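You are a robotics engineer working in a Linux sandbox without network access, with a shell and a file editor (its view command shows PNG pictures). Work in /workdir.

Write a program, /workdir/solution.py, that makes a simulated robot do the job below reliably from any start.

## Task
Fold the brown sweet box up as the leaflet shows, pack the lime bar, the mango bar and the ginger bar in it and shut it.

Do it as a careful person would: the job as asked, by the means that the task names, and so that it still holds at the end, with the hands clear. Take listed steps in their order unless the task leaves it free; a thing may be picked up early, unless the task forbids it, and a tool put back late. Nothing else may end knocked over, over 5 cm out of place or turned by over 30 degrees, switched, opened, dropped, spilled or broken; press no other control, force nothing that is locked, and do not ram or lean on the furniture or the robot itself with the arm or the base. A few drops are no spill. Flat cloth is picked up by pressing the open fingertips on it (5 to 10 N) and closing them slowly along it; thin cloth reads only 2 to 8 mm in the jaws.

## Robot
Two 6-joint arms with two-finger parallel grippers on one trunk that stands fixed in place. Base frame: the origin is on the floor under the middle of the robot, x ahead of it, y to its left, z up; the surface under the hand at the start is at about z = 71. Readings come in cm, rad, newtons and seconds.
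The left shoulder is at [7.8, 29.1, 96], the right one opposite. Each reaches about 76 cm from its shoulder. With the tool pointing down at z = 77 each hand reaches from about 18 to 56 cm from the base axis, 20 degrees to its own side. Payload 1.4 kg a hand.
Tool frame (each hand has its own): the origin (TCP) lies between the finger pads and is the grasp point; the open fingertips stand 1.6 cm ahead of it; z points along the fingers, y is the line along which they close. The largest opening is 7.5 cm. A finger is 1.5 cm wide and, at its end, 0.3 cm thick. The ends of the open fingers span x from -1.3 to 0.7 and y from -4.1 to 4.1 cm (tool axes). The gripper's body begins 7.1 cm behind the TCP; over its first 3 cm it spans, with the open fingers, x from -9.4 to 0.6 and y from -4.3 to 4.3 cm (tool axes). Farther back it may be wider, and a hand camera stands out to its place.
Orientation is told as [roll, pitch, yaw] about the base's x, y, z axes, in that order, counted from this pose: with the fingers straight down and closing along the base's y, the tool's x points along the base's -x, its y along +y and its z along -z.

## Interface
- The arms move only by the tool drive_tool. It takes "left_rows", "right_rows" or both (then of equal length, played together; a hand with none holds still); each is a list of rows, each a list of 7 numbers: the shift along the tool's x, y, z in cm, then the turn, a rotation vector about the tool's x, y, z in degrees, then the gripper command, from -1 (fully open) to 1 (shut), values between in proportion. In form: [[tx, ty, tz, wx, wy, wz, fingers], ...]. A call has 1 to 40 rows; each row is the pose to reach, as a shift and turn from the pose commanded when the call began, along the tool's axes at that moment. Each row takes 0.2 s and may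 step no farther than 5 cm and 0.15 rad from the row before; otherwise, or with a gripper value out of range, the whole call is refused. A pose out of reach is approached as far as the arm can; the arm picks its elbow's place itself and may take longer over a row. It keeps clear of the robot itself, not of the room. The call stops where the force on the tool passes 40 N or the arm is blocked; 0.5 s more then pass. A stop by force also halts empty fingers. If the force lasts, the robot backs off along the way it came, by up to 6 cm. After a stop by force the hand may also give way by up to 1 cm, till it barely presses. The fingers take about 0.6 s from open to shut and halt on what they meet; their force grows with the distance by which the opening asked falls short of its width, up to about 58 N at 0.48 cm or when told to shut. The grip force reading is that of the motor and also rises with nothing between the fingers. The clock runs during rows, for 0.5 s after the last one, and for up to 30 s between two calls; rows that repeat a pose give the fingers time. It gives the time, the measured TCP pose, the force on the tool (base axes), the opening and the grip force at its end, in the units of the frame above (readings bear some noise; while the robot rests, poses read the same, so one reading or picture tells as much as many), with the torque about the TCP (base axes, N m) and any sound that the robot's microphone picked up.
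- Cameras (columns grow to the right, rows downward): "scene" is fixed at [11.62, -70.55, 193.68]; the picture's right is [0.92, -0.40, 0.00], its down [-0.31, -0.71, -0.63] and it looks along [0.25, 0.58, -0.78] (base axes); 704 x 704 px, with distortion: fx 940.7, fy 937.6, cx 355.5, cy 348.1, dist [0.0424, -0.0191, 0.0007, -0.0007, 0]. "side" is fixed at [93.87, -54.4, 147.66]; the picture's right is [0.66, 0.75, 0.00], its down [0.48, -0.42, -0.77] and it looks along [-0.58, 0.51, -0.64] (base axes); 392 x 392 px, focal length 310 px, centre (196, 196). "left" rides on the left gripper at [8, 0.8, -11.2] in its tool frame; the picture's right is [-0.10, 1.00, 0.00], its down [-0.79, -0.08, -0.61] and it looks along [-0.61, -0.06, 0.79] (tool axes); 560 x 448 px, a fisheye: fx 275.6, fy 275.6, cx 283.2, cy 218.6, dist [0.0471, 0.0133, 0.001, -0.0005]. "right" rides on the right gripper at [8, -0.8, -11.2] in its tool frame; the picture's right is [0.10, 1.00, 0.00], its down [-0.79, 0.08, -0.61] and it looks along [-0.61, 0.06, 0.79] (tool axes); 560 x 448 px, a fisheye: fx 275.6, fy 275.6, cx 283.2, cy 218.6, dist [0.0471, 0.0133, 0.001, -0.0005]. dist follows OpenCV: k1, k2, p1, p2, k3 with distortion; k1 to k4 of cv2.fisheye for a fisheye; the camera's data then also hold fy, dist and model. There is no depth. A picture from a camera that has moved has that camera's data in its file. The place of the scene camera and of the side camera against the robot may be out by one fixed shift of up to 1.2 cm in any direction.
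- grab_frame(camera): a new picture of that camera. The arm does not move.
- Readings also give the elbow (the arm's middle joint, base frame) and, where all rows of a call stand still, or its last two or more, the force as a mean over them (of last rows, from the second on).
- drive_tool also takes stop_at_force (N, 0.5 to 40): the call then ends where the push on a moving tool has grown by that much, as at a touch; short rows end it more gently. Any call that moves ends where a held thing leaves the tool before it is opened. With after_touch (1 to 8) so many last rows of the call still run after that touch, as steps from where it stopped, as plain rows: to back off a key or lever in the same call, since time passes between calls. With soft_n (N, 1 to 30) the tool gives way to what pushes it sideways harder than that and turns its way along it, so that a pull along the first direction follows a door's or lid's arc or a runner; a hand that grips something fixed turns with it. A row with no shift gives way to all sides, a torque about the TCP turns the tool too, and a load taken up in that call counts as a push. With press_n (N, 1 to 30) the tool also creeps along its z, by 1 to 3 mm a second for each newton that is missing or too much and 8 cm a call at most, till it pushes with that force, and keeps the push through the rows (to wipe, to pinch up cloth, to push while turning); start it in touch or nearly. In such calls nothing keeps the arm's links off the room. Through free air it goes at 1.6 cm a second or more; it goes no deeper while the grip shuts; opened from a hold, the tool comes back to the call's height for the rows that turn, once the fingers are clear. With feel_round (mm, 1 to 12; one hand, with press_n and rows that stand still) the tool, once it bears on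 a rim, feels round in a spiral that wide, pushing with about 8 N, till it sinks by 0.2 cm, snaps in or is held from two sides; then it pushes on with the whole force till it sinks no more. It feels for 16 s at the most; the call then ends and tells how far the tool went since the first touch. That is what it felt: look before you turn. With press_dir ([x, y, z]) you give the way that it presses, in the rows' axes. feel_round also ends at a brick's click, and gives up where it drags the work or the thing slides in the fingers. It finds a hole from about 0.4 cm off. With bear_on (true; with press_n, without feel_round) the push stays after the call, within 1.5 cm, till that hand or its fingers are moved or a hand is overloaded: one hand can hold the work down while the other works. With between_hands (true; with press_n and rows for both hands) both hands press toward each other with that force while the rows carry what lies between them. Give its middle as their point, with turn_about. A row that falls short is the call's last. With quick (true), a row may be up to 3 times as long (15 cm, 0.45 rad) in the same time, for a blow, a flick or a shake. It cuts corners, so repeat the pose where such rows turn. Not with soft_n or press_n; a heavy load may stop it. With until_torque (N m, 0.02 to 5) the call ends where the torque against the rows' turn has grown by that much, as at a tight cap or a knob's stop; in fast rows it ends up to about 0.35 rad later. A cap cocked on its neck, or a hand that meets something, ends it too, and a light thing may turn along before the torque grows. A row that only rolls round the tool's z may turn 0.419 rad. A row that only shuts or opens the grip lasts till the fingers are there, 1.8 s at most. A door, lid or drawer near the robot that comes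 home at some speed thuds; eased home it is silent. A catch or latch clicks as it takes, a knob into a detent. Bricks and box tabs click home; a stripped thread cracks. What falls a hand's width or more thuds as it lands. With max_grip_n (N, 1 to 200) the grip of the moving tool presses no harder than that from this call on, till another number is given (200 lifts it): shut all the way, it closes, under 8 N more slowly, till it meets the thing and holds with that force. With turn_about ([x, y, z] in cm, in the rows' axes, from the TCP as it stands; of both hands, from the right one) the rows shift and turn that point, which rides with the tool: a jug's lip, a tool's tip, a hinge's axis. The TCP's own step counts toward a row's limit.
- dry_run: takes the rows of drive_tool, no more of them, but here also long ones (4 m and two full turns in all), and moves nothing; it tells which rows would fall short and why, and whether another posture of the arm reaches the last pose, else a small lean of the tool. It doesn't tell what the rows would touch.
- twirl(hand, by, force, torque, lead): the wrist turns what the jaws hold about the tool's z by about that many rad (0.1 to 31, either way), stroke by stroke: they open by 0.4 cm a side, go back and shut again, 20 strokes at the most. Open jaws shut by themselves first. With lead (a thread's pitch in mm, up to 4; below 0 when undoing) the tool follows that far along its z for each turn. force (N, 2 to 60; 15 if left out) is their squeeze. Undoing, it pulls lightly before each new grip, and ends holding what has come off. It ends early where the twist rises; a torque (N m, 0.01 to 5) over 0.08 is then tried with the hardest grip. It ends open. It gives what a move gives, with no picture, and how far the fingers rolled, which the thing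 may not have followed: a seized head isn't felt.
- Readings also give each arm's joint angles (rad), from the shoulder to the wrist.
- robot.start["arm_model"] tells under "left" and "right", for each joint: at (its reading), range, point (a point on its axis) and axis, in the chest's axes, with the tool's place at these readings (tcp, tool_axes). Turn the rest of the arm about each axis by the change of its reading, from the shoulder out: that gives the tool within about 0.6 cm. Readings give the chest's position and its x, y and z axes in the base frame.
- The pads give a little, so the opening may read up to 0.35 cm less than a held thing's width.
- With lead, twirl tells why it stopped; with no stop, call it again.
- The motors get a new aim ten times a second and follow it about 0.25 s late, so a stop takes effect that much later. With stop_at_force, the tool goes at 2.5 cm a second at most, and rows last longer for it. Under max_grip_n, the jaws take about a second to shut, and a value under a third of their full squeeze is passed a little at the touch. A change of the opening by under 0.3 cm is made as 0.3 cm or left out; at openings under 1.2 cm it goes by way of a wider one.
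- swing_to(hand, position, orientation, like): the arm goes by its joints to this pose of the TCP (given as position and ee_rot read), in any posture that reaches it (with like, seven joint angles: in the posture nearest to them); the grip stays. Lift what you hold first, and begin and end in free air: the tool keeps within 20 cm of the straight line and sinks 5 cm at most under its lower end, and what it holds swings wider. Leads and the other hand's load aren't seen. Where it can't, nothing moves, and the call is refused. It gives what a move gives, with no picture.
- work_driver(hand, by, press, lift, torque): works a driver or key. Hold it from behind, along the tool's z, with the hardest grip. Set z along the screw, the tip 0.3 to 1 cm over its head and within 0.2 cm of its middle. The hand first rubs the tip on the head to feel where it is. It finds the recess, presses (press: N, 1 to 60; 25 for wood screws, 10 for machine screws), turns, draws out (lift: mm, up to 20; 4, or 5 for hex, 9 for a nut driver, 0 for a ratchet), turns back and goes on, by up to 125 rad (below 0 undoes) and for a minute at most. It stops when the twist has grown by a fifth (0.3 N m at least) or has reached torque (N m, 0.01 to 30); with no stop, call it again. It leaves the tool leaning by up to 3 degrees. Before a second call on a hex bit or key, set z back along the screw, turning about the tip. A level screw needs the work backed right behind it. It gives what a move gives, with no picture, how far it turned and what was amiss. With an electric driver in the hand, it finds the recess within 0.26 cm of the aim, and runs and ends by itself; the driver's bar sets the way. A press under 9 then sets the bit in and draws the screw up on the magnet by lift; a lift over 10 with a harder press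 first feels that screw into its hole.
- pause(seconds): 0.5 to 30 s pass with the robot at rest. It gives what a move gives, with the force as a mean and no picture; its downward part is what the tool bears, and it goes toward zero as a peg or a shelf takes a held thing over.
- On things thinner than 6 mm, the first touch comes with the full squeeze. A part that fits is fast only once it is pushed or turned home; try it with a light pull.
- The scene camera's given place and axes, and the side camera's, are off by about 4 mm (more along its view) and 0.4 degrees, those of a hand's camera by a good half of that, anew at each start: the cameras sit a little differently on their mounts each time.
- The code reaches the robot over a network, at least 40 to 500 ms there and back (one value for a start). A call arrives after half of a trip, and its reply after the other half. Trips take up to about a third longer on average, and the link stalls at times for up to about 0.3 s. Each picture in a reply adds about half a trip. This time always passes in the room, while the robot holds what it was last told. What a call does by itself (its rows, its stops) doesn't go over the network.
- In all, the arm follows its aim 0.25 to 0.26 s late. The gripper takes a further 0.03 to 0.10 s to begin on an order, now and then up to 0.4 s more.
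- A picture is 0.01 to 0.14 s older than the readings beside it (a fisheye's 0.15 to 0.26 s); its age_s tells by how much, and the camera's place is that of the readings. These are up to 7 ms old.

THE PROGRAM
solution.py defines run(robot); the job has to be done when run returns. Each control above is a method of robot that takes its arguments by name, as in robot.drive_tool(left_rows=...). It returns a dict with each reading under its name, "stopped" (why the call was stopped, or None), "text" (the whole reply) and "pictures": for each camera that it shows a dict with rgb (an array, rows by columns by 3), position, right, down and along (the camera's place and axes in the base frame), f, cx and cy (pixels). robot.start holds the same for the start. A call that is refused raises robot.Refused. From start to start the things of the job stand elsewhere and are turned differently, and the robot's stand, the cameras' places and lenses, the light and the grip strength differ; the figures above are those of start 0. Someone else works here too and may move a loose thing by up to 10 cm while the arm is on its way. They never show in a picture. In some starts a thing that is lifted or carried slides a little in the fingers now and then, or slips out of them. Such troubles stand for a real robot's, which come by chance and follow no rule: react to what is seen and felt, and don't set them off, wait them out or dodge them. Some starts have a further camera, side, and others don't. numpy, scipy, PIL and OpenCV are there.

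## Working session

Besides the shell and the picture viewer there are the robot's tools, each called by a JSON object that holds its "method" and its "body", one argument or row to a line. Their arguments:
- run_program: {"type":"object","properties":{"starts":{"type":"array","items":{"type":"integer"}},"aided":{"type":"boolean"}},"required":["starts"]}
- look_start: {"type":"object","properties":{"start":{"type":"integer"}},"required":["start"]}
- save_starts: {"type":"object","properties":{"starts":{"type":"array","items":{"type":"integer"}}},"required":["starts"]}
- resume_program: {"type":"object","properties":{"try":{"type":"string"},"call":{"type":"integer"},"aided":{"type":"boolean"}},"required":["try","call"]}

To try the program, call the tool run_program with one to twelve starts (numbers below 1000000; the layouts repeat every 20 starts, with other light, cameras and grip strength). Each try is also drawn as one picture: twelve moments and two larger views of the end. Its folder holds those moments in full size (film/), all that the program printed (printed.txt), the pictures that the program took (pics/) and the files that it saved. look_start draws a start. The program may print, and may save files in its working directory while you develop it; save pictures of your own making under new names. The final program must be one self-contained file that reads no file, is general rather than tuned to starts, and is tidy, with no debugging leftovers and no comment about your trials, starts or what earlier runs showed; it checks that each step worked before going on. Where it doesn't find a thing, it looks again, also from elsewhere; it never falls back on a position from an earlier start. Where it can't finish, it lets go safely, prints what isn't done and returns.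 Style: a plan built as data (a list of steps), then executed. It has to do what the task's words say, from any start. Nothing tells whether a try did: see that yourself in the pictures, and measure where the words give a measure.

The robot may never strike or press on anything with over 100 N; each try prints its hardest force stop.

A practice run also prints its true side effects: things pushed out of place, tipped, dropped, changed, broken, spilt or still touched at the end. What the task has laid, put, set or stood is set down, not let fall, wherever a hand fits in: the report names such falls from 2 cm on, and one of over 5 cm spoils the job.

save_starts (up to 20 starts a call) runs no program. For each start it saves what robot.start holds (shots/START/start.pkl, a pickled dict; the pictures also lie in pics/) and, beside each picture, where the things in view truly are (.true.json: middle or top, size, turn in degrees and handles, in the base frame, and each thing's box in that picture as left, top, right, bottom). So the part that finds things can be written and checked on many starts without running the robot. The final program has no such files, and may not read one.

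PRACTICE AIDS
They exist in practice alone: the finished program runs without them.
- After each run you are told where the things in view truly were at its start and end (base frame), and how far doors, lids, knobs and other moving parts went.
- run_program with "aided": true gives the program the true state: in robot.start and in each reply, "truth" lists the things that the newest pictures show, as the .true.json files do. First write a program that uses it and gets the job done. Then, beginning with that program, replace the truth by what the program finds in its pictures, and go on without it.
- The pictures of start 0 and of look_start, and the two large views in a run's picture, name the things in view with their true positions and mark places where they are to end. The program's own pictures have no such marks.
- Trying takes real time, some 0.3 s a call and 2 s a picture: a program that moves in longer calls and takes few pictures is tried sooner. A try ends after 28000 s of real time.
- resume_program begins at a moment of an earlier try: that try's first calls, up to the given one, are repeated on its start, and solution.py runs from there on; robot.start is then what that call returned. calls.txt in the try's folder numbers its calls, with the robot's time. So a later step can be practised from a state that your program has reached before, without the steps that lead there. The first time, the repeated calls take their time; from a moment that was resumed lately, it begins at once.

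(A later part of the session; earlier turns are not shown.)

```bash
cd /workdir; cat src/d_fit.py src/e_world.py
```

```text
# ---------------------------------------------------------------- fitting the box to a picture

class View:
    """A picture of a hand camera. Points are given in the camera's axes."""

    def __init__(self, picture):
        self.picture = picture
        self.rgb = cv2.GaussianBlur(picture['rgb'].astype(np.float32), (0, 0), 0.7)
        red, green, blue = cv2.split(cv2.GaussianBlur(self.rgb, (0, 0), 0.8) + 3)
        warm, yellow = np.log(red / green), np.log(green / blue)
        card = (warm > 0.02) & (warm < 0.42) & (yellow > 0.17) & (yellow > 0.95 * warm)
        level = np.percentile(red[card], 70) if card.sum() > 2000 else 150
        blocked = (red < 0.42 * level) & (yellow + warm < 0.4) | (red < 0.2 * level)
        self.card = (card & (red > 0.2 * level)).astype(np.float32)
        self.free = 1 - blocked.astype(np.float32)
        self.tan = (self.rgb[..., 1] - 0.55 * self.rgb[..., 2]).clip(0) + 0.06 * level

    def project(self, points):
        p, k = self.picture, self.picture['dist']
        radius = np.hypot(points[..., 0], points[..., 1]) + 1e-9
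        angle = np.arctan2(radius, points[..., 2]).clip(0, 1.45)
        a2 = angle * angle
        scale = angle * (1 + a2 * (k[0] + a2 * (k[1] + a2 * (k[2] + a2 * k[3])))) / radius
        return points[..., :2] * scale[..., None] * (p['f'], p.get('fy', p['f'])) + (p['cx'], p['cy'])

    @staticmethod
    def read(image, pixels):
        flat = pixels.reshape(len(pixels), -1, 2).astype(np.float32)
        return cv2.remap(image, flat, None, cv2.INTER_LINEAR).reshape(pixels.shape[:-1])


class Edges:
    """The edges of the box that a view should show, each as a step from card to something darker."""

    def __init__(self, view, R0, t0, angles, panels=None):
        B = BLANK
        R, t = B.fold(R0, t0, angles)
        pick = np.arange(len(B.owner)) if panels is None else np.flatnonzero(panels[B.owner])
        owner, crease = B.owner[pick], B.crease[pick]
        middle = np.einsum('nij,nj->ni', R[owner], B.points[pick]) + t[owner]
        out = np.einsum('nij,nj->ni', R[owner], B.normals[pick])
        ray = unit(middle)
        face = R[owner, :, 2] * -np.sign((R[owner, :, 2] * ray).sum(1))[:, None]
        along = cross(out, face)
        aside = unit(cross(ray, along))
        aside *= np.sign((aside * (out - 0.05 * face)).sum(1))[:, None]
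        face_seen, cut_seen = (aside * out).sum(1), -(aside * face).sum(1) * ~crease
        near = middle + HALF_CARD * np.where(crease[:, None], aside, face)
        far = middle - HALF_CARD * face
        ahead = B.depth(R, t, np.vstack([near - 0.1 * aside, near + 0.4 * aside, far + 0.15 * aside]),
                        np.r_[owner, np.where(crease, -1, owner), owner]).reshape(3, -1)
        outline = np.isinf(ahead[1])
        first = (ahead[0] < 0.3) & (face_seen > 0.08) & (outline | (cut_seen > 0.25) & (ahead[1] < 0.3))
        second = (cut_seen > 0.4) & np.isfinite(ahead[2]) & (ahead[2] < -0.3)
        keep = np.r_[np.flatnonzero(first), np.flatnonzero(second)]
        points, aside = np.vstack([near[first], far[second]]), np.vstack([aside[first], -aside[second]])
        pixels = view.project(points)
        inside = (np.abs(pixels - (280, 224)) < (274, 218)).all(1) & (unit(points)[:, 2] > 0.5)
        self.outline = np.r_[outline[first], np.zeros(second.sum(), bool)][inside]
        self.edge = np.r_[B.edge[pick][first], 200 + B.edge[pick][second]][inside]
        keep, aside = keep[inside], aside[inside]
        self.points, self.pixels, self.owner, self.aside = points[inside], pixels[inside], owner[keep], aside
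        self.along = (view.project(self.points + 0.02 * along[keep]) - self.pixels) / 0.02
        self.normal = unit(self.along[:, ::-1] * (1, -1))
        scale = ((view.project(self.points + 0.02 * aside) - self.pixels) * self.normal).sum(1) / 0.02
        self.normal *= np.sign(scale)[:, None]
        self.scale = np.abs(scale)
        self.weight = np.minimum(1, np.linalg.norm(self.along, axis=1) / 8)
        self.view, self.R, self.t = view, R, t

    def jacobian(self):
        """Pixels across each edge for a shift and a turn of the box, in its axes, and for each crease."""
        B, R, t = BLANK, self.R, self.t
        force = self.aside * self.scale[:, None]
        axes = np.einsum('kij,kj->ki', R, B.axis)[1:]
        pivots = (np.einsum('kij,kj->ki', R, B.pivot) + t)[1:]
        moment = cross(self.points, force)
        creases = (moment @ axes.T - force @ cross(axes, pivots).T) * B.below[1:, self.owner].T
        return np.hstack([force @ R[0], cross(self.points - t[0], force) @ R[0], creases])

    def search(self, reach, count=4):
        """The strongest steps across each edge: their offsets and strengths, and whether the edge is in sight."""
        view, offsets = self.view, np.arange(-2 * reach - 6, 2 * reach + 11) / 2
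        line = self.pixels[:, None] + offsets[:, None] * self.normal[:, None]
        tan = sum(view.read(view.tan, line + k * self.along[:, None]) for k in (-0.2, -0.1, 0, 0.1, 0.2))
        card, free = view.read(view.card, line), view.read(view.free, line)
        inner, outer = tan[:, 3:-11], tan[:, 7:-7]
        step = (inner - outer) / (inner + outer + 1e-3)
        rise = inner - outer
        before, here, after = rise[:, :-2], rise[:, 1:-1], rise[:, 2:]
        strength = ((step[:, 1:-1] - 0.025) / 0.09).clip(0, 1.3) * (here >= before) * (here > after)
        strength *= card[:, 1:-15] * np.maximum(free[:, 15:-1], free[:, 12:-4])
        place = offsets[6:-10] + 0.25 * (before - after) / np.minimum(before - 2 * here + after, -1e-6)
        best = np.argsort(-strength * (1 - 0.3 * np.abs(offsets[6:-10]) / reach), 1)[:, :count]
        middle = 2 * reach + 6
        in_sight = free[:, middle - 5] * np.maximum(free[:, middle + 9], free[:, middle + 6]) > 0.5
        strength = np.take_along_axis(strength, best, 1)
        return np.take_along_axis(place, best, 1) * (strength > 0), strength, in_sight

    def support(self, width=1.3):
        """How well the picture bears out each edge, from 0 to 1, and whether it is in sight."""
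        if len(self.pixels) == 0:
            return np.zeros(0), np.zeros(0, bool)
        place, strength, in_sight = self.search(4, 2)
        return (strength.clip(0, 1) * np.exp(-0.5 * (place / width) ** 2)).max(1), in_sight

    def score(self, width=1.3):
        support, in_sight = self.support(width)
        return float((self.weight * in_sight * (support - np.where(self.outline, 0.4, 0.25))).sum())


class Fit:
    """The box in a view. Its unknowns are a shift, a turn and the creases' angles, counted from a first guess."""

    def __init__(self, view, R0, t0, angles, spread):
        self.view, self.R0, self.t0, self.angles0 = view, R0, t0, angles
        self.spread, self.prior = spread, np.linalg.inv(spread)
        self.x = np.zeros(len(spread))
        self.information = np.zeros_like(spread)

    def state(self, x=None):
        x = self.x if x is None else x
        return self.R0 @ exp_rot(x[3:6]), self.t0 + self.R0 @ x[:3], self.angles0 + np.r_[0, np.degrees(x[6:])]

    def edges(self, x=None, panels=None):
        return Edges(self.view, *self.state(x), panels)

    def refine(self, spread, panels=None, tries=1):
        """Pulls the edges onto the steps that lie within the given spread, from several beginnings."""
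        edges = self.edges(panels=panels)
        if len(edges.pixels) < 10:
            return
        J = edges.jacobian()
        wide = np.sqrt(np.einsum('ni,ij,nj->n', J, spread, J))
        place, strength, _ = edges.search(int(np.clip(2.5 * np.percentile(wide, 85), 4, 40)))
        share = edges.weight / (1 + np.bincount(edges.edge)[edges.edge] / 5)
        noise = 0.25 + 0.015 * edges.scale
        d = np.random.default_rng(0).standard_normal((tries, len(spread))) @ np.linalg.cholesky(spread).T
        d[0] = 0
        first = np.clip(np.median(wide) / (2 if tries > 1 else 1), 1.5, 7)
        for width in np.r_[np.geomspace(first, 1.0, 7), 0.8]:
            miss = place - (d @ J.T)[..., None]
            liking = strength * np.exp(-0.5 * (miss / width) ** 2)
            miss = np.take_along_axis(miss, liking.argmax(2)[..., None], 2)[..., 0]
            liking = liking.max(2).clip(0, 1)
            w = liking * share / (noise ** 2 + (width - 0.8) ** 2)
            information = (J.T * w[:, None]) @ J
            pull = (w * miss) @ J - (self.x + d) @ self.prior
            d += np.linalg.solve(information + self.prior, pull[..., None])[..., 0]
        cost = np.einsum('mi,ij,mj->m', self.x + d, self.prior, self.x + d)
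        best = np.argmax(liking @ edges.weight - 0.5 * cost)
        self.x, self.information = self.x + d[best], information[best]

    def left_over(self):
        return np.linalg.inv(self.information + self.prior)

    def swing(self, panel):
        """Tries all likely angles of one crease."""
        k = 5 + panel
        sigma, trials = np.sqrt(self.spread[k, k]), []
        for angle in np.radians(np.arange(-15, 180, 1.5) - self.angles0[panel]):
            if abs(angle) < 4 * sigma:
                x = self.x.copy()
                x[k] = angle
                trials.append((self.edges(x, BLANK.below[panel]).score(1.8) - 0.3 * (angle / sigma) ** 2, angle))
        self.x[k] = max(trials, default=(0, 0))[1]

    def places(self):
        """The likeliest places of the box on the table, far round the first guess."""
        edges = self.edges()
        R, t, angles = self.state()
        flat_R, flat_t = BLANK.fold(np.eye(3), np.zeros(3), angles)
        pick = np.flatnonzero(~BLANK.crease | (angles[BLANK.owner] > 30))[::3]
        owner = BLANK.owner[pick]
        points = np.einsum('nij,nj->ni', flat_R[owner], BLANK.points[pick]) + flat_t[owner]
        along = np.einsum('nij,nj->ni', flat_R[owner], cross(EZ, BLANK.normals[pick]))
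        shifts = np.array([(x, y, 0) for x in np.arange(-14, 14.1) for y in np.arange(-14, 14.1)])
        tan, found = cv2.GaussianBlur(self.view.tan * (0.7 + 0.3 * self.view.card), (0, 0), 1.5), []
        for yaw in np.arange(-44, 45, 4.0):
            Q = R @ turn(EZ, yaw)
            aside = unit(cross(points @ Q.T + t, along @ Q.T))
            aside *= np.sign((aside * (np.einsum('nij,nj->ni', flat_R[owner], BLANK.normals[pick]) @ Q.T)).sum(1))[:, None]
            outline = np.isinf(BLANK.depth(Q @ flat_R, flat_t @ Q.T + t, points @ Q.T + t + 0.8 * aside, -1))
            where = (points @ Q.T)[outline] + (t + shifts @ R.T)[:, None]
            inner, outer = (self.view.project(where + k * aside[outline]) for k in (-0.8, 0.8))
            a, b = self.view.read(tan, inner), self.view.read(tan, outer)
            step = np.tanh(8 * (a - b) / (a + b + 1e-3))
            in_sight = self.view.read(self.view.free, inner) * self.view.read(self.view.free, outer)
            score = (in_sight * (np.minimum(step, self.view.read(self.view.card, inner)) - 0.3)).sum(1)
            found += [(score[i], np.r_[shifts[i], 0, 0, np.radians(yaw)]) for i in np.argsort(-score)[:3]]
        best = []
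        for _, x in sorted(found, key=lambda item: -item[0]):
            if len(best) < 4 and all(np.abs((x - y) * (1, 1, 1, 1, 1, 16)).max() > 1.5 for y in best):
                best.append(x)
        return best

    def solve(self):
        """Fits the panels that are well known first, then finds the others. Gives the share of the outline seen."""
        loose = [i for i in range(1, len(BLANK.names)) if self.spread[5 + i, 5 + i] > np.radians(4) ** 2]
        firm = ~BLANK.below[loose].any(0)
        self.refine(self.spread, firm, tries=40)
        if loose:
            self.refine(4 * self.left_over(), firm)
        for panel in loose + (loose if len(loose) > 1 else []):
            self.swing(panel)
        near = self.left_over() * 4
        near = np.linalg.inv(np.linalg.inv(near) + np.diag([0] * 6 + [np.radians(2.5) ** -2] * (len(near) - 6)))
        self.refine(near, tries=12)
        self.refine(self.left_over())
        edges = self.edges()
        support, in_sight = edges.support()
        weight = edges.weight * in_sight * edges.outline
        self.seen, self.share = weight.sum(), (weight * support).sum() / (weight.sum() + 5)
        self.merit = (weight * (support - 0.4)).sum()
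        return self


# ---------------------------------------------------------------- what is known of the box and the arms

class World:
    """A Kalman filter over the box's place (x, y, z, yaw), its creases and the errors of both arms."""

    CREASES = slice(4, 18)
    ERRORS = {'left': slice(18, 37), 'right': slice(37, 56)}

    def __init__(self, arms):
        self.arms = arms
        self.x = np.r_[46, 14, 72.5, 0, np.zeros(14), arms['left'].errors, arms['right'].errors]
        self.P = np.diag(np.r_[10, 10, 1, 0.5, [0.004] * 14, Arm.SPREAD, Arm.SPREAD] ** 2)
        self.placed = False

    @property
    def origin(self):
        return self.x[:3]

    @property
    def yaw(self):
        return np.degrees(self.x[3])

    @property
    def axes(self):
        return turn(EZ, self.yaw)

    def at(self, x, y, z):
        return self.origin + self.axes @ (x, y, z)

    def local(self, point):
        return (point - self.origin) @ self.axes

    def angle(self, panel):
        return np.degrees(self.x[3 + BLANK.index[panel]])

    def doubt(self, panel):
        k = 3 + BLANK.index[panel]
        return np.degrees(np.sqrt(self.P[k, k]))

    def panels(self, changed=()):
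        angles = np.r_[0, np.degrees(self.x[self.CREASES])]
        for panel, angle in dict(changed).items():
            angles[BLANK.index[panel]] = angle
        return BLANK.fold(self.axes, self.origin, angles)

    def spot(self, panel, out, along=0.0, changed=()):
        """A point in a panel, counted from the middle of its crease, with the way out there and the inner normal."""
        i = BLANK.index[panel]
        R, t = (part[i] for part in self.panels(changed))
        return R @ (BLANK.pivot[i] + out * BLANK.out[i] + along * BLANK.axis[i]) + t, R @ BLANK.out[i], R[:, 2]

    def top(self):
        """The height of the box's highest corner."""
        return max((outline @ R.T + t)[:, 2].max() for outline, R, t in zip(BLANK.outline, *self.panels()))

    def reset(self, k, value, spread):
        self.x[k] = value
        self.P[k, :] = self.P[:, k] = 0
        self.P[k, k] = spread ** 2

    def expect(self, panel, angle, spread):
        self.reset(3 + BLANK.index[panel], np.radians(angle), np.radians(spread))

    def stir(self, shift=0.3, yaw=1.5, creases=1.5):
        """Allows for what a touch may have done to the box."""
        folded = np.abs(self.x[self.CREASES]) > 0.1
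        spread = np.r_[shift, shift, 0.01, np.radians(yaw), np.radians(np.where(folded, creases, 0.1))]
        self.P[:18, :18] += np.diag(spread ** 2)

    def seen_from(self, hand, x):
        """The box's axes, origin and creases in the axes of a hand's camera."""
        R, t = self.arms[hand].camera(x[self.ERRORS[hand]])
        return R.T @ exp_rot(EZ * x[3]), R.T @ (x[:3] - t), np.r_[0, np.degrees(x[self.CREASES])]

    @staticmethod
    def between(a, b):
        return np.r_[(b[1] - a[1]) @ a[0], log_rot(a[0].T @ b[0]), np.radians(b[2] - a[2])[1:]]

    def linear(self, hand, x):
        """What a camera should see, how that depends on the state, and what no state explains."""
        seen, H = self.seen_from(hand, x), np.zeros((20, len(x)))
        H[6:, self.CREASES] = np.eye(14)
        for k in np.r_[0:4, self.ERRORS[hand]]:
            H[:, k] = self.between(seen, self.seen_from(hand, x + 1e-5 * (np.arange(len(x)) == k))) / 1e-5
        tips = (np.array([0, 0, 14.0]) - seen[1]) @ seen[0]
        lever = np.eye(20)
        lever[:3, 3:6] = cross(tips, np.eye(3)).T
        noise = lever @ np.diag(np.r_[[0.06] * 3, [0.003] * 3, [0.008] * 14] ** 2) @ lever.T
        return seen, H, noise

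    def fit(self, hand, view):
        """Finds the box in a view, near where it should be or else far round there."""
        seen, H, noise = self.linear(hand, self.x)
        best = Fit(view, *seen, H @ self.P @ H.T + 4 * noise).solve() if self.placed else None
        if best is not None and best.share > 0.72:
            return best, False
        P = self.P.copy()
        P[:4, :] = P[:, :4] = 0
        P[:4, :4] = np.diag(np.array([0.8, 0.8, 1.0 if not self.placed else 0.15, 0.05]) ** 2)
        spread = H @ P @ H.T + 9 * noise
        guess = Fit(view, *seen, spread)
        fits = [Fit(view, *guess.state(np.r_[x, np.zeros(14)]), spread).solve() for x in guess.places()]
        found = max(fits, key=lambda fit: fit.merit)
        return (found, True) if best is None or found.merit > best.merit + 4 else (best, False)

    def update(self, hand, picture):
        """Learns from a picture. Tells whether the box was seen in it."""
        fit, moved = self.fit(hand, View(picture))
        if fit.share < 0.62 or fit.seen < (50 if moved else 25):
            return False
        if moved:
            for k, spread in ((0, 10), (1, 10), (3, 0.5)):
                self.reset(k, self.x[k], spread)
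        x, prior = self.x.copy(), np.linalg.inv(self.P)
        for _ in range(4 if moved else 2):
            seen, H, noise = self.linear(hand, x)
            information = np.linalg.solve(np.eye(20) + fit.information @ noise, fit.information)
            P = np.linalg.inv(prior + H.T @ information @ H)
            x = x + P @ (H.T @ information @ self.between(seen, fit.state()) + prior @ (self.x - x))
        self.x, self.P, self.placed = x, (P + P.T) / 2, True
        for name, arm in self.arms.items():
            arm.errors = x[self.ERRORS[name]].copy()
        return True
```

```bash
cd /workdir; cat src/f_rig.py src/g_fold.py
```

```text
# ---------------------------------------------------------------- moving and looking

class Rig:
    """Moves the hands in true coordinates and keeps the filter up to date."""

    def __init__(self, robot):
        self.robot = robot
        self.arms = {hand: Arm(robot.start, hand) for hand in HANDS}
        self.world = World(self.arms)
        self.heard = ''

    def take(self, reply):
        for arm in self.arms.values():
            arm.read(reply)
        return reply

    def wait(self, seconds):
        self.take(self.robot.pause(seconds=seconds))

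    def picture(self, hand):
        return self.take(self.robot.grab_frame(camera=hand))['pictures'][hand]

    def here(self, hand):
        arm = self.arms[hand]
        return Way(*arm.aimed()[1:], arm.gap)

    def track(self, arm, ways, speed, spin):
        """The joint commands, openings, expected readings and loads, row by row."""
        true, tip, R = arm.aimed()
        last, rows = (arm.aim + arm.load / STIFFNESS, arm.gap, arm.aim, arm.load), []
        for way in ways:
            count = int(np.linalg.norm(way.tip - tip) / 3) + 1 if way.straight else 1
            spun, gap, load = log_rot(way.R @ R.T), last[1], last[3]
            for s in np.arange(1, count + 1) / count:
                part = Way(tip + s * (way.tip - tip), exp_rot(s * spun) @ R, 0, way.force)
                part.at = part.tip + way.at - way.tip
                true, aim, wanted, miss = arm.plan(part, true if way.straight else arm.seed(way.tip))
                if miss > 0.5:
                    raise Failed(f'the {arm.name} hand cannot reach {np.round(part.tip)}')
                wanted = load + s * (wanted - load)
                goal = (aim + wanted / STIFFNESS, gap + s * (way.gap - gap), aim, wanted)
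                rows += self.between(arm, last, goal, speed, spin)
                last = goal
            tip, R = way.tip, way.R
        aim = arm.aim
        for k, row in enumerate(rows):
            arm.drag, aim = np.clip(arm.drag + (row[2] - aim) / np.radians(0.3), -1, 1), row[2]
            rows[k] = (row[0] + arm.drag * FRICTION - SAG, *row[1:])
        return rows

    @staticmethod
    def between(arm, a, b, speed, spin):
        poses = [arm.chain(a[0] + s * (b[0] - a[0]))[:2] for s in np.linspace(0, 1, 7)]
        steps = [max(np.linalg.norm(p[0] - o[0]) / speed, np.linalg.norm(log_rot(p[1] @ o[1].T)) / spin)
                 for o, p in zip(poses, poses[1:])]
        count = int(6 * max(steps)) + 1
        return [tuple(u + (v - u) * s for u, v in zip(a, b)) for s in np.arange(1, count + 1) / count]

    def move(self, hand, ways, speed=3.0, spin=0.11, rest=1, **options):
        """Takes a hand along the ways. Tells whether it got through them."""
        arm = self.arms[hand]
        rows = self.track(arm, ways, speed, spin)
        rows += rows[-1:] * rest
        for first in range(0, len(rows), 40):
            tip0, R0 = arm.chain(arm.command)[:2]
            sent = []
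            for command, gap, _, _ in rows[first:first + 40]:
                tip, R = arm.chain(command)[:2]
                shift = (tip - TIP * R[:, 2] - tip0 + TIP * R0[:, 2]) @ R0
                grip = np.clip(1 - 2 * gap / OPEN, -1, 1)
                sent.append([float(v) for v in (*shift, *np.degrees(log_rot(R0.T @ R)), grip)])
            reply = self.take(self.robot.drive_tool(**{hand + '_rows': sent}, **options))
            self.heard += reply['text']
            arm.command, arm.gap, arm.aim, arm.load = rows[first:first + 40][-1]
            if reply['stopped'] or any('out of reach' in key for key in reply):
                arm.command, arm.aim, arm.load = arm.q.copy(), arm.q.copy(), np.zeros(6)
                return False
        return True

    def travel(self, hand, way):
        """Takes a hand to a pose over the top of the box."""
        arm, here = self.arms[hand], self.here(hand)
        clear = max(self.world.top(), self.world.origin[2] + 2.6) + 1.5
        if np.linalg.norm((way.tip - here.tip)[:2]) < 2 and np.linalg.norm(log_rot(way.R @ here.R.T)) < 0.2:
            self.move(hand, [way])
            return
        for height in clear + np.arange(0, 13, 3):
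            up, over = (w.moved(EZ * max(0, height - w.tip[2]), force=(0, 0, 0)) for w in (here, way))
            a, b = arm.plan(up, arm.aimed()[0])[0], arm.plan(over, arm.seed(over.tip))[0]
            poses = [arm.chain(a + s * (b - a))[:2] for s in np.linspace(0, 1, 12)]
            if min((HAND_POINTS @ R.T + tip)[:, 2].min() for tip, R in poses) + arm.errors[18] > clear - 1.2:
                break
        over.straight = False
        self.move(hand, [up, over, way])
        if np.abs(arm.q - arm.aim).max() > 0.04:
            arm.command, arm.aim = arm.command + arm.q - arm.aim, arm.q.copy()
            self.move(hand, [way])

    def park(self, hand):
        """Takes a hand out of the other's way."""
        arm = self.arms[hand]
        azimuth = 25 * np.sign(arm.points[0, 1])
        tip = np.r_[arm.points[0, :2] + 24 * np.array([cos(azimuth), sin(azimuth)]), 96]
        self.travel(hand, Way(tip, leaning(azimuth, 0, 0), OPEN))

    def choose(self, hand, options, what):
        """The best of several (ways to check, bonus, result) that the arm can reach."""
        arm, other = self.arms[hand], self.arms['left' if hand == 'right' else 'right']
        balls, now = other.balls(other.aimed()[0]), self.here(hand).R
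        best = (-np.inf, None)
        for ways, bonus, result in options:
            bonus -= 0.02 * np.linalg.norm(log_rot(ways[0].R @ now.T))
            if 0.15 + bonus > best[0]:
                room = arm.margin(ways, balls)
                if room > 0.02 and min(room, 0.15) + bonus > best[0]:
                    best = (min(room, 0.15) + bonus, result)
        if best[1] is None:
            raise Failed(f'the {hand} hand cannot reach {what}')
        return best[1]

    def insist(self, hand, way, direction, most):
        """Pushes harder along a direction till the fingertips have got to their place. Gives the way with that push."""
        arm = self.arms[hand]
        for _ in range(3):
            short = (way.tip - arm.pose()[0]) @ direction
            J = direction @ arm.jacobian(arm.q)[:3]
            push = np.clip(way.force @ direction + short / (0.01 * J @ (J / STIFFNESS)), 0, most)
            if short < 0.12 or push < way.force @ direction + 0.2:
                break
            way = way.moved(force=way.force + (push - way.force @ direction) * direction)
            self.move(hand, [way], speed=0.5)
        return way

    def look(self, hand):
        return self.world.update(hand, self.picture(hand))

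    def survey(self, hand):
        """Looks for the box from above, from one place after another."""
        arm = self.arms[hand]
        for x, y, height, roll in ((0, 3, 17, 0), (-4, -6, 20, 35), (-4, 10, 20, -35), (-8, 2, 24, 0)):
            middle = self.world.origin + (x, y, 0)
            azimuth = heading(middle - arm.points[0])
            reach = min(np.linalg.norm((middle - arm.points[0])[:2]) - 6, 44)
            tip = np.r_[arm.points[0, :2] + reach * np.array([cos(azimuth), sin(azimuth)]), middle[2] + height]
            tip[2] = max(tip[2], self.world.top() + 3)
            self.travel(hand, Way(tip, leaning(azimuth, 0, roll), OPEN))
            if self.look(hand):
                return
        raise Failed('the box is not to be seen')

    def approach(self, hand, plan):
        """Goes to the first way of a plan and looks, till the plan stays the same. Gives its ways."""
        for _ in range(5):
            first = plan()[0]
            self.travel(hand, first)
            if not self.look(hand):
                self.survey(hand)
                continue
            ways = plan()
            if np.linalg.norm(ways[0].tip - first.tip) < 2 and np.linalg.norm(log_rot(ways[0].R @ first.R.T)) < 0.15:
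                return ways
        raise Failed('the box does not stay where it is seen')


# ---------------------------------------------------------------- folding a flap with one hand

def springs_to(fold):
    """The angle at which a crease comes to rest after it was held at this one."""
    return max(0.0, 0.63 * fold - 7)


def fold_for(rest):
    return (rest + 7) / 0.63


class Pliers:
    """One fingertip pins the panel that lies on the table while the other finger folds its flap up and over.

    Points are (u, z) across the crease: u runs from the crease out along the flat flap.
    """

    def __init__(self, world, panel, length, start, along, flip):
        i = BLANK.index[panel]
        self.out = world.axes @ BLANK.out[i]
        self.origin = world.at(*(BLANK.pivot[i] + along * BLANK.axis[i]))
        self.length, self.flip, self.start = length, flip, max(0.0, start)
        self.pin = np.array([-min(OPEN - 0.75 - self.face(self.start, 1)[-1, 0], length + 0.7), HALF_CARD])
        self.force = np.interp(start, (10, 45), (25, 17))

    def face(self, angle, side):
        """Points on the flap's outer (1) or inner (-1) face."""
        radius = np.linspace(0, self.length, 60)[:, None]
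        return radius * (cos(angle), sin(angle)) + side * HALF_CARD * np.array([sin(angle), -cos(angle)])

    def way(self, tilt, gap, lift=0.0, press=0.0):
        closing = cos(tilt) * self.out + sin(tilt) * EZ
        pin = self.origin + self.pin[0] * self.out + (self.pin[1] + lift + 0.15 * abs(sin(tilt))) * EZ
        R = frame(sin(tilt) * self.out - cos(tilt) * EZ, self.flip * closing)
        return Way(pin + (0.15 + gap / 2) * closing, R, gap, -press * EZ, pin)

    def stroke(self, goal, most_tilt):
        """Angles of the flap, each with the tool's tilt and opening. The flap's edge sticks to the pad until it is steep."""
        tilt = -np.degrees(0.3 / (self.length - self.pin[0])) * (self.start < 8)
        edge = self.face(self.start, 1)[-1] - self.pin
        depth = edge @ (-sin(tilt), cos(tilt))
        steps, widest = [], tilt
        for angle in np.linspace(self.start, goal, int((goal - self.start) / 2.5) + 2):
            outer, inner = self.face(angle, 1) - self.pin, self.face(angle, -1) - self.pin
            if angle - widest < 42:
                widest = heading(outer[-1]) - np.degrees(np.arcsin(min(1, depth / np.linalg.norm(outer[-1]))))
            if widest > min(most_tilt, 23):
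                break
            midway = heading(outer[32])
            tilt = min(max(widest, min(1.2 * (angle - max(self.start, 55)), midway)), most_tilt, midway + max(0, 95 - angle))
            closing, up = np.array([cos(tilt), sin(tilt)]), np.array([-sin(tilt), cos(tilt)])
            if (inner @ closing).min() < 0.4:
                break
            steps.append((angle, tilt, (outer[outer @ up > min(0, depth) - 0.02] @ closing).max() - 0.15))
        return steps

    def ways(self, steps):
        """The ways down onto the card, through the stroke, and off it again."""
        _, tilt, gap = steps[0]
        wide = min(gap + 0.5, OPEN)
        over = self.length * sin(min(self.start + 10, 90)) + 1.5
        down = [self.way(tilt, wide, over), self.way(tilt, wide, 0.8), self.way(tilt, wide, -0.3), self.way(tilt, wide, 0, self.force)]
        stroke, squeezed = [], OPEN
        for angle, tilt, gap in steps:
            stroke.append(self.way(tilt, gap, 0, np.interp(angle - tilt, (40, 70), (self.force, 16))))
            squeezed = stroke[-1].gap = min(squeezed, gap - np.interp(angle - tilt, (35, 65), (1.2, 0)))
        rest = springs_to(steps[-1][0])
        free = min(OPEN, self.face(rest, 1)[-1, 0] - self.pin[0] + 1.5)
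        back = [self.way(t, g + 0.2, 0, 14) for a, t, g in steps[::-4] if a > max(rest, 95)]
        away = [self.way(tilt / 2, free, 0, 14), self.way(2, free, 0, 5), self.way(2, free, 0.5),
                self.way(2, free, self.length * sin(min(rest + 15, 90)) + 1.8)]
        return down, stroke, back + away


def plan_pliers(rig, panel, length, start, goal, places):
    """The most effective stroke that the left arm can reach."""
    options = []
    for most_tilt in (38, 32, 27, 22, 18):
        for along in places:
            for flip in (1, -1):
                pliers = Pliers(rig.world, panel, length, start, along, flip)
                checks = [pliers.way(-2, 7, 0, 25), pliers.way(most_tilt, 3, 0, 16)]
                options.append((checks, 0.008 * most_tilt - 0.01 * abs(along), (pliers, most_tilt)))
    pliers, most_tilt = rig.choose('left', options, 'the ' + panel)
    steps = pliers.stroke(min(goal, 27 if start < 3 else 112 if start < 45 else 176), most_tilt)
    return steps[-1][0], pliers.ways(steps)


def fold_flap(rig, panel, rest, most, places=(0, -2.5, 2.5)):
    """Folds a flap, stroke by stroke and by `most` at the most, till it stays at the angle `rest`."""
    world, goal = rig.world, fold_for(rest + 2)
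    i = BLANK.index[panel]
    flaps = ['wall top', 'inner wall'] if panel == 'wall top' else [panel]
    length = np.quantile((BLANK.outline[BLANK.index[flaps[-1]]] - BLANK.pivot[i]) @ BLANK.out[i], 1 if len(flaps) == 1 else 0.5)

    def angle():
        return heading(np.array([world.axes @ BLANK.out[i], EZ]) @ world.spot(flaps[-1], 1)[1])

    def plan():
        return plan_pliers(rig, panel, length, angle(), min(goal, most), places)

    for _ in range(10):
        rig.approach('left', lambda: plan()[1][0])
        if angle() >= rest - 2:
            return
        reached, (down, stroke, away) = plan()
        print(f'     stroke {angle():.0f} -> {reached:.0f}')  # DEV
        rig.move('left', down[:2], max_grip_n=13 if angle() < 45 else 25)
        if rig.move('left', down[2:], speed=0.8) and rig.move('left', stroke[:1], rest=5) and rig.move('left', stroke[1:], spin=0.055):
            tell(rig, 'left', panel)  # DEV
            rig.wait(4)
        else:
            away = [rig.here('left').moved(gap=OPEN), away[-1]]
        rig.move('left', away, speed=1.5, max_grip_n=25)
        goal += 4 * (reached > goal - 1)
        world.stir()
        for flap in flaps:
            world.expect(flap, springs_to(reached) / len(flaps), 20 / len(flaps))
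    raise Failed(f'the {panel} does not stay folded')


# ---------------------------------------------------------------- sliding the box

def slide_box(rig, x, y, yaw):
    """Takes the box by its near side and slides it to where both hands reach it."""
    world = rig.world

    def plan():
        options = []
        point, out, normal = world.spot('left side', 1.8)
        for flip in (1, -1):
            grasp = Way(point, frame(-out, flip * normal), 0)
            carry = []
            for s in np.linspace(0, 1, 6):
                Q = turn(EZ, s * (yaw - world.yaw))
                middle = world.origin + s * np.array([x - world.origin[0], y - world.origin[1], 0])
                carry.append(Way(middle + Q @ (point - world.origin) + 0.25 * EZ, Q @ grasp.R, 0))
            options.append(([grasp, carry[-1]], 0, [grasp.moved(5 * out, 3.5), grasp.moved(gap=3.5), grasp] + carry))
        return rig.choose('left', options, 'the near side')

    for _ in range(4):
        ways = rig.approach('left', plan)
        if np.hypot(x - world.origin[0], y - world.origin[1]) < 1.2 and abs(yaw - world.yaw) < 4:
            return
        rig.move('left', ways[:2], speed=1.5, max_grip_n=18)
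        rig.move('left', ways[2:3], rest=7)
        rig.move('left', ways[3:] + [ways[-1].moved(-0.25 * EZ)], speed=1.0, spin=0.06)
        rig.move('left', [ways[-1].moved(-0.25 * EZ, 3.5)], rest=3)
        rig.move('left', [ways[-1].moved(-5 * ways[-1].R[:, 2], 3.5)], speed=1.5)
        world.x[[0, 1, 3]] = x, y, np.radians(yaw)
        world.stir(1, 4)
    raise Failed('the box does not come along')


# ---------------------------------------------------------------- pushing with one hand while the other holds

FINGERS = np.array([(x, y, -h) for h in np.arange(0, 8.1, 0.5) for x in (0.6, -0.8 - h) for y in (-0.3 - 0.23 * h, 0.3 + 0.23 * h)])


def hold_down(rig, hand, x, y, azimuths, tilts, force=16):
    """Presses the shut fingers on a place of the flat card, and leaves them there."""
    world = rig.world

    def plan():
        point = world.at(x, y, HALF_CARD + 0.2)
        toward = heading(point - rig.arms[hand].points[0])
        options = []
        for azimuth in azimuths:
            for tilt in tilts:
                for roll in (90, -90):
                    way = Way(point, leaning(toward + azimuth, tilt, roll), 0)
                    ways = [way.moved(5 * EZ), way.moved(EZ), way.moved(-0.3 * EZ), way.moved(force=-force * EZ)]
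                    options.append((ways[::3], -0.002 * abs(azimuth - azimuths[0]) - 0.004 * abs(tilt - tilts[0]), ways))
        return rig.choose(hand, options, 'the box')

    ways = rig.approach(hand, plan)
    rig.move(hand, ways[:2], max_grip_n=10)
    if not rig.move(hand, ways[2:], speed=0.8):
        raise Failed(f'the {hand} hand cannot hold the box down')


def lift_off(rig, hand, height=5):
    here = rig.here(hand)
    rig.move(hand, [here.moved(force=(0, 0, 0)), here.moved(height * EZ)], speed=1.5)


def plan_ear(rig, ear, goal):
    """Ways that bring the left hand's shut fingers down behind an ear, push it round and let it go."""
    world, start = rig.world, rig.world.angle(ear)
    radius, top = (4.3 if 'front' in ear else 3.7), world.origin[2] + 4.6
    toward = heading(world.spot(ear, 0)[0] - rig.arms['left'].points[0])

    def pushing(R, angle, force=0.0):
        point, _, normal = world.spot(ear, radius, changed={ear: angle})
        tip = np.r_[point[:2], world.origin[2] + 1.3]
        fingers = tip + FINGERS @ R.T
        height = top + 6 * sin(angle) * cos(world.angle(ear.split()[0] + ' side')) * (angle > 0)
        reach = ((fingers[fingers[:, 2] < height] - point) @ normal).max() + HALF_CARD
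        flat = unit(normal * (1, 1, 0))
        return Way(tip - reach * flat / (flat @ normal), R, 0, force * flat, point), reach

    options = []
    for tilt in (0, 12, 22):
        for roll in range(-105, 106, 15):
            R = leaning(toward, tilt, roll)
            ways, reaches = zip(*(pushing(R, angle) for angle in np.linspace(start - 14, goal, 5)))
            options.append((ways, -0.03 * reaches[-1] - 0.03 * np.mean(reaches) - 0.002 * tilt, R))
    R = rig.choose('left', options, 'the ' + ear)
    first = pushing(R, start - 14)[0]
    push = [pushing(R, angle, np.interp(angle, (start, goal), (0.5, 2)))[0] for angle in np.arange(goal, start - 10, -10)[::-1]]
    back = [pushing(R, angle)[0] for angle in np.linspace(goal - 10, springs_to(goal) - 22, 6)]
    return [first.moved(6 * EZ), first], push, back + [back[-1].moved(6 * EZ)]


def fold_ear(rig, ear, rest=88):
    world, goal = rig.world, fold_for(rest + 1)
    for _ in range(5):
        rig.approach('left', lambda: plan_ear(rig, ear, goal)[0])
        if world.angle(ear) >= rest - 4:
            return
        down, push, back = plan_ear(rig, ear, goal)
        rig.move('left', down, speed=1.5)
        rig.move('left', push, speed=1.0)
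        where(rig, 'left', 'ear')  # DEV
        peek(rig, 'left')  # DEV
        last = rig.insist('left', push[-1], unit(push[-1].force), 7)
        print('     force', last.force)  # DEV
        peek(rig, 'left')  # DEV
        rig.wait(4)
        rig.move('left', back, speed=1.2)
        world.stir()
        world.expect(ear, springs_to(goal), 20)
        goal = min(goal + 6, 168)
    raise Failed(f'the {ear} does not stay folded')
```

```bash
cd /workdir; cat dev/harness.py dev/mk.py dev/x2.py dev/x4.py dev/lib.py dev/mock.py dev/pics.py dev/lg.py dev/guard.py
```

```text
# ================= dev harness
import pickle, base64, time, zlib
np.set_printoptions(precision=2, suppress=True, linewidth=170)
class Proxy:
    def __init__(s, robot, n0):
        s.r, s.n, s.log, s.start, s.Refused, s.truth = robot, n0, [], robot.start, robot.Refused, robot.start.get('truth')
    def __getattr__(s, name):
        f = getattr(s.r, name)
        def call(**k):
            r = f(**k); s.n += 1; s.t = r.get('time_s')
            if r.get('truth'): s.truth = r['truth']
            s.log.append((s.n, name, k, {a: b for a, b in r.items() if a not in ('pictures', 'text')}))
            odd = [f'{a}={str(r[a])[:90]}' for a in r if not a.startswith(('left_', 'right_', 'chest')) and a not in ('stopped', 'text', 'time_s', 'truth', 'pictures', 'taken') and 'allow' not in a and 'stop' not in a]
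            if r.get('stopped') or odd: print(f'   #{s.n}', r.get('stopped') or '', *odd)
            return r
        return call
def short(n): return ''.join(w[0] for w in n.split()) if ' ' in n else n
def truth_of(rig): return {t['name'].replace('brown sweet box', '').strip(): t for t in rig.robot.truth or []}
LOOKS = []
_update = World.update
def _upd(self, hand, picture):
    rig = RIG[0]; rob = rig.robot
    LOOKS.append((rob.n, hand, pickle.dumps(self), rob.truth))
    _fit = World.fit; got = []
    def fit(s, h, v): got.append(_fit(s, h, v)); return got[-1]
    World.fit = fit
    try: ok = _update(self, hand, picture)
    finally: World.fit = _fit
    f, moved = got[-1]; T = truth_of(rig); b = T.get(''); out = []
    for n in BLANK.names[1:]:
        a, t = self.angle(n), T.get(n, {}).get('now')
        if abs(a) > 2 or (t and abs(t) > 2):
            if VERBOSE or self.doubt(n) > 3 or (t is not None and abs(t - a) > 2.5) or abs(a - LAST.get(n, 0)) > 3:
                out.append(f"{short(n)} {a:.0f}" + (f"~{self.doubt(n):.0f}" if self.doubt(n) > 2 else '') + (f"/{t:.0f}" if t is not None else ''))
        LAST[n] = a
    e = '' if not b else f" err({self.x[0]-b['centre'][0]:.1f} {self.x[1]-b['centre'][1]:.1f} {self.x[2]-b['centre'][2]:.1f} {self.yaw-b['yaw']:.0f} t{b.get('tilt')})"
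    print(f"  #{rob.n} {hand[0]} {'' if ok else 'NOT SEEN '}{'WIDE ' if moved else ''}{f.share:.2f}/{f.seen:.0f} box {self.x[0]:.1f} {self.x[1]:.1f} {self.yaw:.0f}{e}", *out)
    return ok
World.update = _upd
RIG, LAST, VERBOSE, SNAPS = [None], {}, False, {}
def snap(rig, name):
    rob = rig.robot; rig.robot = None; rig.heard = ''
    SNAPS[rob.n] = (name, pickle.dumps(rig.__dict__)); rig.robot = rob
    print(f'== {name} @{rob.n} t={getattr(rob, "t", 0) if "t" in rob.__dict__ else 0}')
def begin(robot):
    if STATE:
        n, blob = STATE; rig = Rig.__new__(Rig); rig.__dict__.update(Loader(io.BytesIO(zlib.decompress(base64.b64decode(blob)))).load()); rig.robot = Proxy(robot, n)
    else: rig = Rig(Proxy(robot, 0))
    RIG[0] = rig; return rig
import io, sys, types
class Loader(pickle.Unpickler):
    def find_class(s, m, n): return globals()[n] if n in ('Arm', 'World', 'Way', 'Rig') else super().find_class(m, n)
_m = types.ModuleType('boxdev'); sys.modules['boxdev'] = _m
for _c in (Arm, World, Way, Rig): _c.__module__ = 'boxdev'; setattr(_m, _c.__name__, _c)
def finish():
    pickle.dump(dict(log=RIG[0].robot.log, looks=LOOKS, snaps=SNAPS, moves=MOVES), open('dev.pkl', 'wb'))
MOVES = []
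_move = Rig.move
def _mv(self, hand, ways, *a, **k):
    arm = self.arms[hand]; q0, c0 = arm.q.copy(), arm.command.copy(); r = _move(self, hand, ways, *a, **k)
    MOVES.append(dict(n=self.robot.n, hand=hand, q0=q0, c0=c0, q=arm.q.copy(), c=arm.command.copy(), aim=arm.aim.copy(), load=arm.load.copy(), g=arm.weight(arm.q), ok=r)); return r
Rig.move = _mv
def where(rig, hand, tag=''):
    tip, R = rig.arms[hand].pose(); w = rig.world; a = rig.arms[hand]
    print(f'    {tag} {hand[0]} tip', w.local(tip), 'z', R[:, 2] @ w.axes, 'dq', np.degrees(a.q - a.aim).round(1), 'gap', a.opening)
def run(robot):
    import contextlib, traceback
    with open('out.txt', 'w', buffering=1) as f, contextlib.redirect_stdout(f):
        rig = begin(robot)
        try: main(rig)
        except Exception: traceback.print_exc(limit=-3, file=f)
        finally: finish()
def peek(rig, hand, *panels):
    rig.picture(hand); T = truth_of(rig)
    print(f'    #{rig.robot.n} true', {short(n): t['now'] for n, t in T.items() if abs(t.get('now', 0)) > 1.5 and (not panels or n in panels or abs(t['now'] - rig.world.angle(n)) > 4)})
def tell(rig,hand,panel,tag=''):
    rig.picture(hand); T=truth_of(rig); a=rig.arms[hand]; tip,R=a.pose(); w=rig.world; i=BLANK.index[panel]
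    out=w.axes@BLANK.out[i]; o=w.at(*BLANK.pivot[i]); c=R[:,1]*np.sign(R[:,1]@out)
    inner,outer=tip-c*a.opening/2-o,tip+c*a.opening/2-o
    r=[l for l in rig.robot.log if hand+'_gripper_force' in l[3]][-1][3]
    print(f"   #{rig.robot.n} {np.round(tag,1) if not isinstance(tag,str) else tag} tilt {np.degrees(np.arcsin(c[2])):.1f} in({inner@out:.2f} {inner[2]:.2f}) out({outer@out:.2f} {outer[2]:.2f}) gap {a.opening:.2f} F {r[hand+'_gripper_force']} flap {T.get(panel,{}).get('now')}")
#!/usr/bin/env python3
"""mk.py exp.py [RUN CALL] ; env LIMIT"""
import sys,glob,pickle,base64,zlib,os,py_compile
os.chdir('/workdir')
s=''.join(open(f).read() for f in sorted(glob.glob('src/*.py')))
state=None
if len(sys.argv)>2:
    d=pickle.load(open(glob.glob(f'runs/{sys.argv[2]}*/dev.pkl')[0],'rb')); n=int(sys.argv[3]); name,blob=d['snaps'][n]
    state=(n,base64.b64encode(zlib.compress(blob)).decode(),); s+=f'\nFROM={name!r}\n'
else: s+='\nFROM=None\n'
s+='UNTIL=%r\n'%os.environ.get('UNTIL')
s+=f'STATE={state!r}\n'+open('dev/harness.py').read()+open(sys.argv[1]).read()+'\n'+open('dev/guard.py').read().replace('LIMIT_S',os.environ.get('LIMIT','600'))
open('solution.py','w').write(s); py_compile.compile('solution.py',doraise=True)
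def find(rig):
    rig.world.update('left',rig.robot.start['pictures']['left']); rig.survey('left')
STEPS=[('find',find),
 ('side',fold_flap,'left side',79,141),
 ('slide',slide_box,42,18.5,-8),
 ('far',fold_flap,'right side',79,141),
 ('parkl',lambda r:r.park('left')),
 ('holdf',hold_down,'right',0,-15.5,(20,0),(35,42)),
 ('lfe',fold_ear,'left front ear'),
 ('rfe',fold_ear,'right front ear'),
 ('lbe',fold_ear,'left back ear'),
 ('rbe',fold_ear,'right back ear'),
]
def main(rig):
    names=[s[0] for s in STEPS]
    for name,f,*a in STEPS[names.index(FROM) if FROM else 0:]:
        snap(rig,name)
        if name==UNTIL: return
        f(rig,*a)
    snap(rig,'end')
def main(rig):
    w=rig.world
    w.update('left',rig.robot.start['pictures']['left']); rig.survey('left')
    for N,gap,tilt,dx in ((5,7,0,-4),(10,0,0,4),(5,0,25,-4)):
        def plan():
            p=w.at(-3,3,.15); az=heading(p-rig.arms['left'].points[0])
            a=Way(p,leaning(az,tilt,0),gap); return [a.moved(4*EZ),a.moved(EZ),a.moved(-.3*EZ),a.moved(force=-N*EZ),a.moved(EX*dx,force=-N*EZ+0.4*N*np.sign(dx)*EX)]
        ways=rig.approach('left',plan)
        rig.move('left',ways[1:4],speed=.8); p0=rig.arms['left'].pose()[0]
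        rig.move('left',ways[4:],speed=.6); print('finger moved',rig.arms['left'].pose()[0]-p0, rig.robot.log[-1][3]['left_wrist_force'])
        lift_off(rig,'left'); w.x[0]+=dx*.7; w.stir(1.5,2); rig.look('left')
import sys,glob,json,pickle,time,os
sys.path.insert(0,'/workdir/dev')
from util import *
for f in sorted(glob.glob('/workdir/src/*.py')): exec(compile(open(f).read(),f,'exec'))
np.set_printoptions(precision=2,suppress=True,linewidth=170)
def draw(fit,s=1.5,text=''):
    e=fit.edges(); im=cv2.resize(fit.view.picture['rgb'],None,fx=s,fy=s,interpolation=cv2.INTER_CUBIC)
    sup,ins=e.support()
    for u,a,b,o in zip(e.pixels,sup,ins,e.outline):
        c=(0,0,255) if not b else ((0,255,0) if o else (0,255,255)) if a>0.4 else ((255,0,0) if o else (255,0,255))
        cv2.circle(im,tuple(int(v) for v in ((u+0.5)*s-0.5)*16),24,c,-1,cv2.LINE_AA,4)
    cv2.putText(im,text,(5,im.shape[0]-10),0,0.55,(255,255,0),1,cv2.LINE_AA); return im
def sheet(ims,n,out='/workdir/v/a.png'):
    ims=list(ims); ims+=[ims[0]*0]*(-len(ims)%n)
    Image.fromarray(np.vstack([np.hstack(ims[k:k+n]) for k in range(0,len(ims),n)])).save(out)
def camR(p):
    u,_,v=np.linalg.svd(np.column_stack([p['right'],p['down'],p['along']])); return u@v
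def loose_prior(Rb,tb,sp=1.2,sr=0.06):
    # camera error about a point 14 cm ahead of it
    c=Rb.T@(np.array([0,0,14.])-tb); M=np.eye(6); M[:3,3:]=np.array([cross(c,e) for e in np.eye(3)]).T
    S=np.eye(20)*np.radians(0.3)**2; S[:6,:6]=M@np.diag([sp**2]*3+[sr**2]*3)@M.T; return S
import io,types
class Loader(pickle.Unpickler):
    def find_class(s,m,n): return globals()[n] if m=='boxdev' else super().find_class(m,n)
def unp(b): return Loader(io.BytesIO(b)).load()
def rundir(run=None): return sorted(glob.glob(f'/workdir/runs/{run or ""}*'))[-1]
def load_run(run=None):
    r=rundir(run); d=pickle.load(open(r+'/dev.pkl','rb')); g=[n for n,name,k,_ in d['log'] if name=='grab_frame']
    f=[p for p in sorted(glob.glob(r+'/pics/*.png')) if not os.path.basename(p).startswith('000')]
    d['pic']=dict(zip(g,f[-len(g):] if g else [])); d['dir']=r; return d
# kinematic dry test of planning code (no pictures): returns a rig with the box at a pose
exec(open('/workdir/dev/lib.py').read())
class FakeRobot:
    def __init__(s,st): s.start=load_start(st)
def fake(st=1,x=48,y=18,yaw=-6,**ang):
    rig=Rig(FakeRobot(st)); rig.world.x[:4]=x,y,73.15,np.radians(yaw)
    for k,v in ang.items(): rig.world.expect(k.replace('_',' '),v,1)
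    return rig
"""pics.py RUN n,n,n [crop x0,y0,x1,y1] [cols] [scale] [fit]"""
exec(open('/workdir/dev/lib.py').read())
d=load_run(sys.argv[1] if sys.argv[1]!='-' else None); o=dict(a.split('=') for a in sys.argv[3:]); ims=[]; s=float(o.get('s',1)); c=[int(v) for v in o.get('c','0,0,560,448').split(',')]
for n in map(int,sys.argv[2].split(',')):
    p=load_pic(d['pic'][n]); L=[l for l in d['looks'] if l[0]==n]
    if L and o.get('fit'):
        w=unp(L[0][2]); f,_=w.fit(L[0][1],View(p)); im=draw(f,s); print(n,round(f.share,2),round(f.seen),f.state()[2].round())
    else: im=cv2.resize(p['rgb'],None,fx=s,fy=s,interpolation=cv2.INTER_CUBIC)
    if p['rgb'].shape[0]!=448: im=cv2.resize(im,(int(560*s),int(448*s)))
    im=im[int(c[1]*s):int(c[3]*s),int(c[0]*s):int(c[2]*s)].copy(); cv2.putText(im,str(n),(4,18),0,0.6,(255,255,0),2); ims.append(im)
sheet(ims,int(o.get('n',min(3,len(ims)))))
exec(open('/workdir/dev/lib.py').read())
d=load_run(sys.argv[1]); a,b=int(sys.argv[2]),int(sys.argv[3]); h=sys.argv[4] if len(sys.argv)>4 else 'left'
for n,name,k,r in d['log']:
    if a<=n<=b and h+'_position' in r: print(n,name[:5],len(k.get(h+'_rows',[])),'t',r['time_s'],r[h+'_position'],'F',r[h+'_wrist_force'],'T',r[h+'_torque'],r[h+'_finger_gap'],r[h+'_gripper_force'])
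def _guarded(inner, wall=LIMIT_S):
    def run(robot):
        import threading, os, sys, traceback, time
        main = threading.get_ident(); t0 = time.time()
        def stop():
            print('WATCHDOG'); traceback.print_stack(sys._current_frames()[main], file=sys.stdout); sys.stdout.flush(); os._exit(3)
        t = threading.Timer(wall, stop); t.daemon = True; t.start()
        try: inner(robot)
        finally: t.cancel(); print('real s', round(time.time() - t0), 'cpu', round(time.process_time()))
    return run
run = _guarded(run)
```

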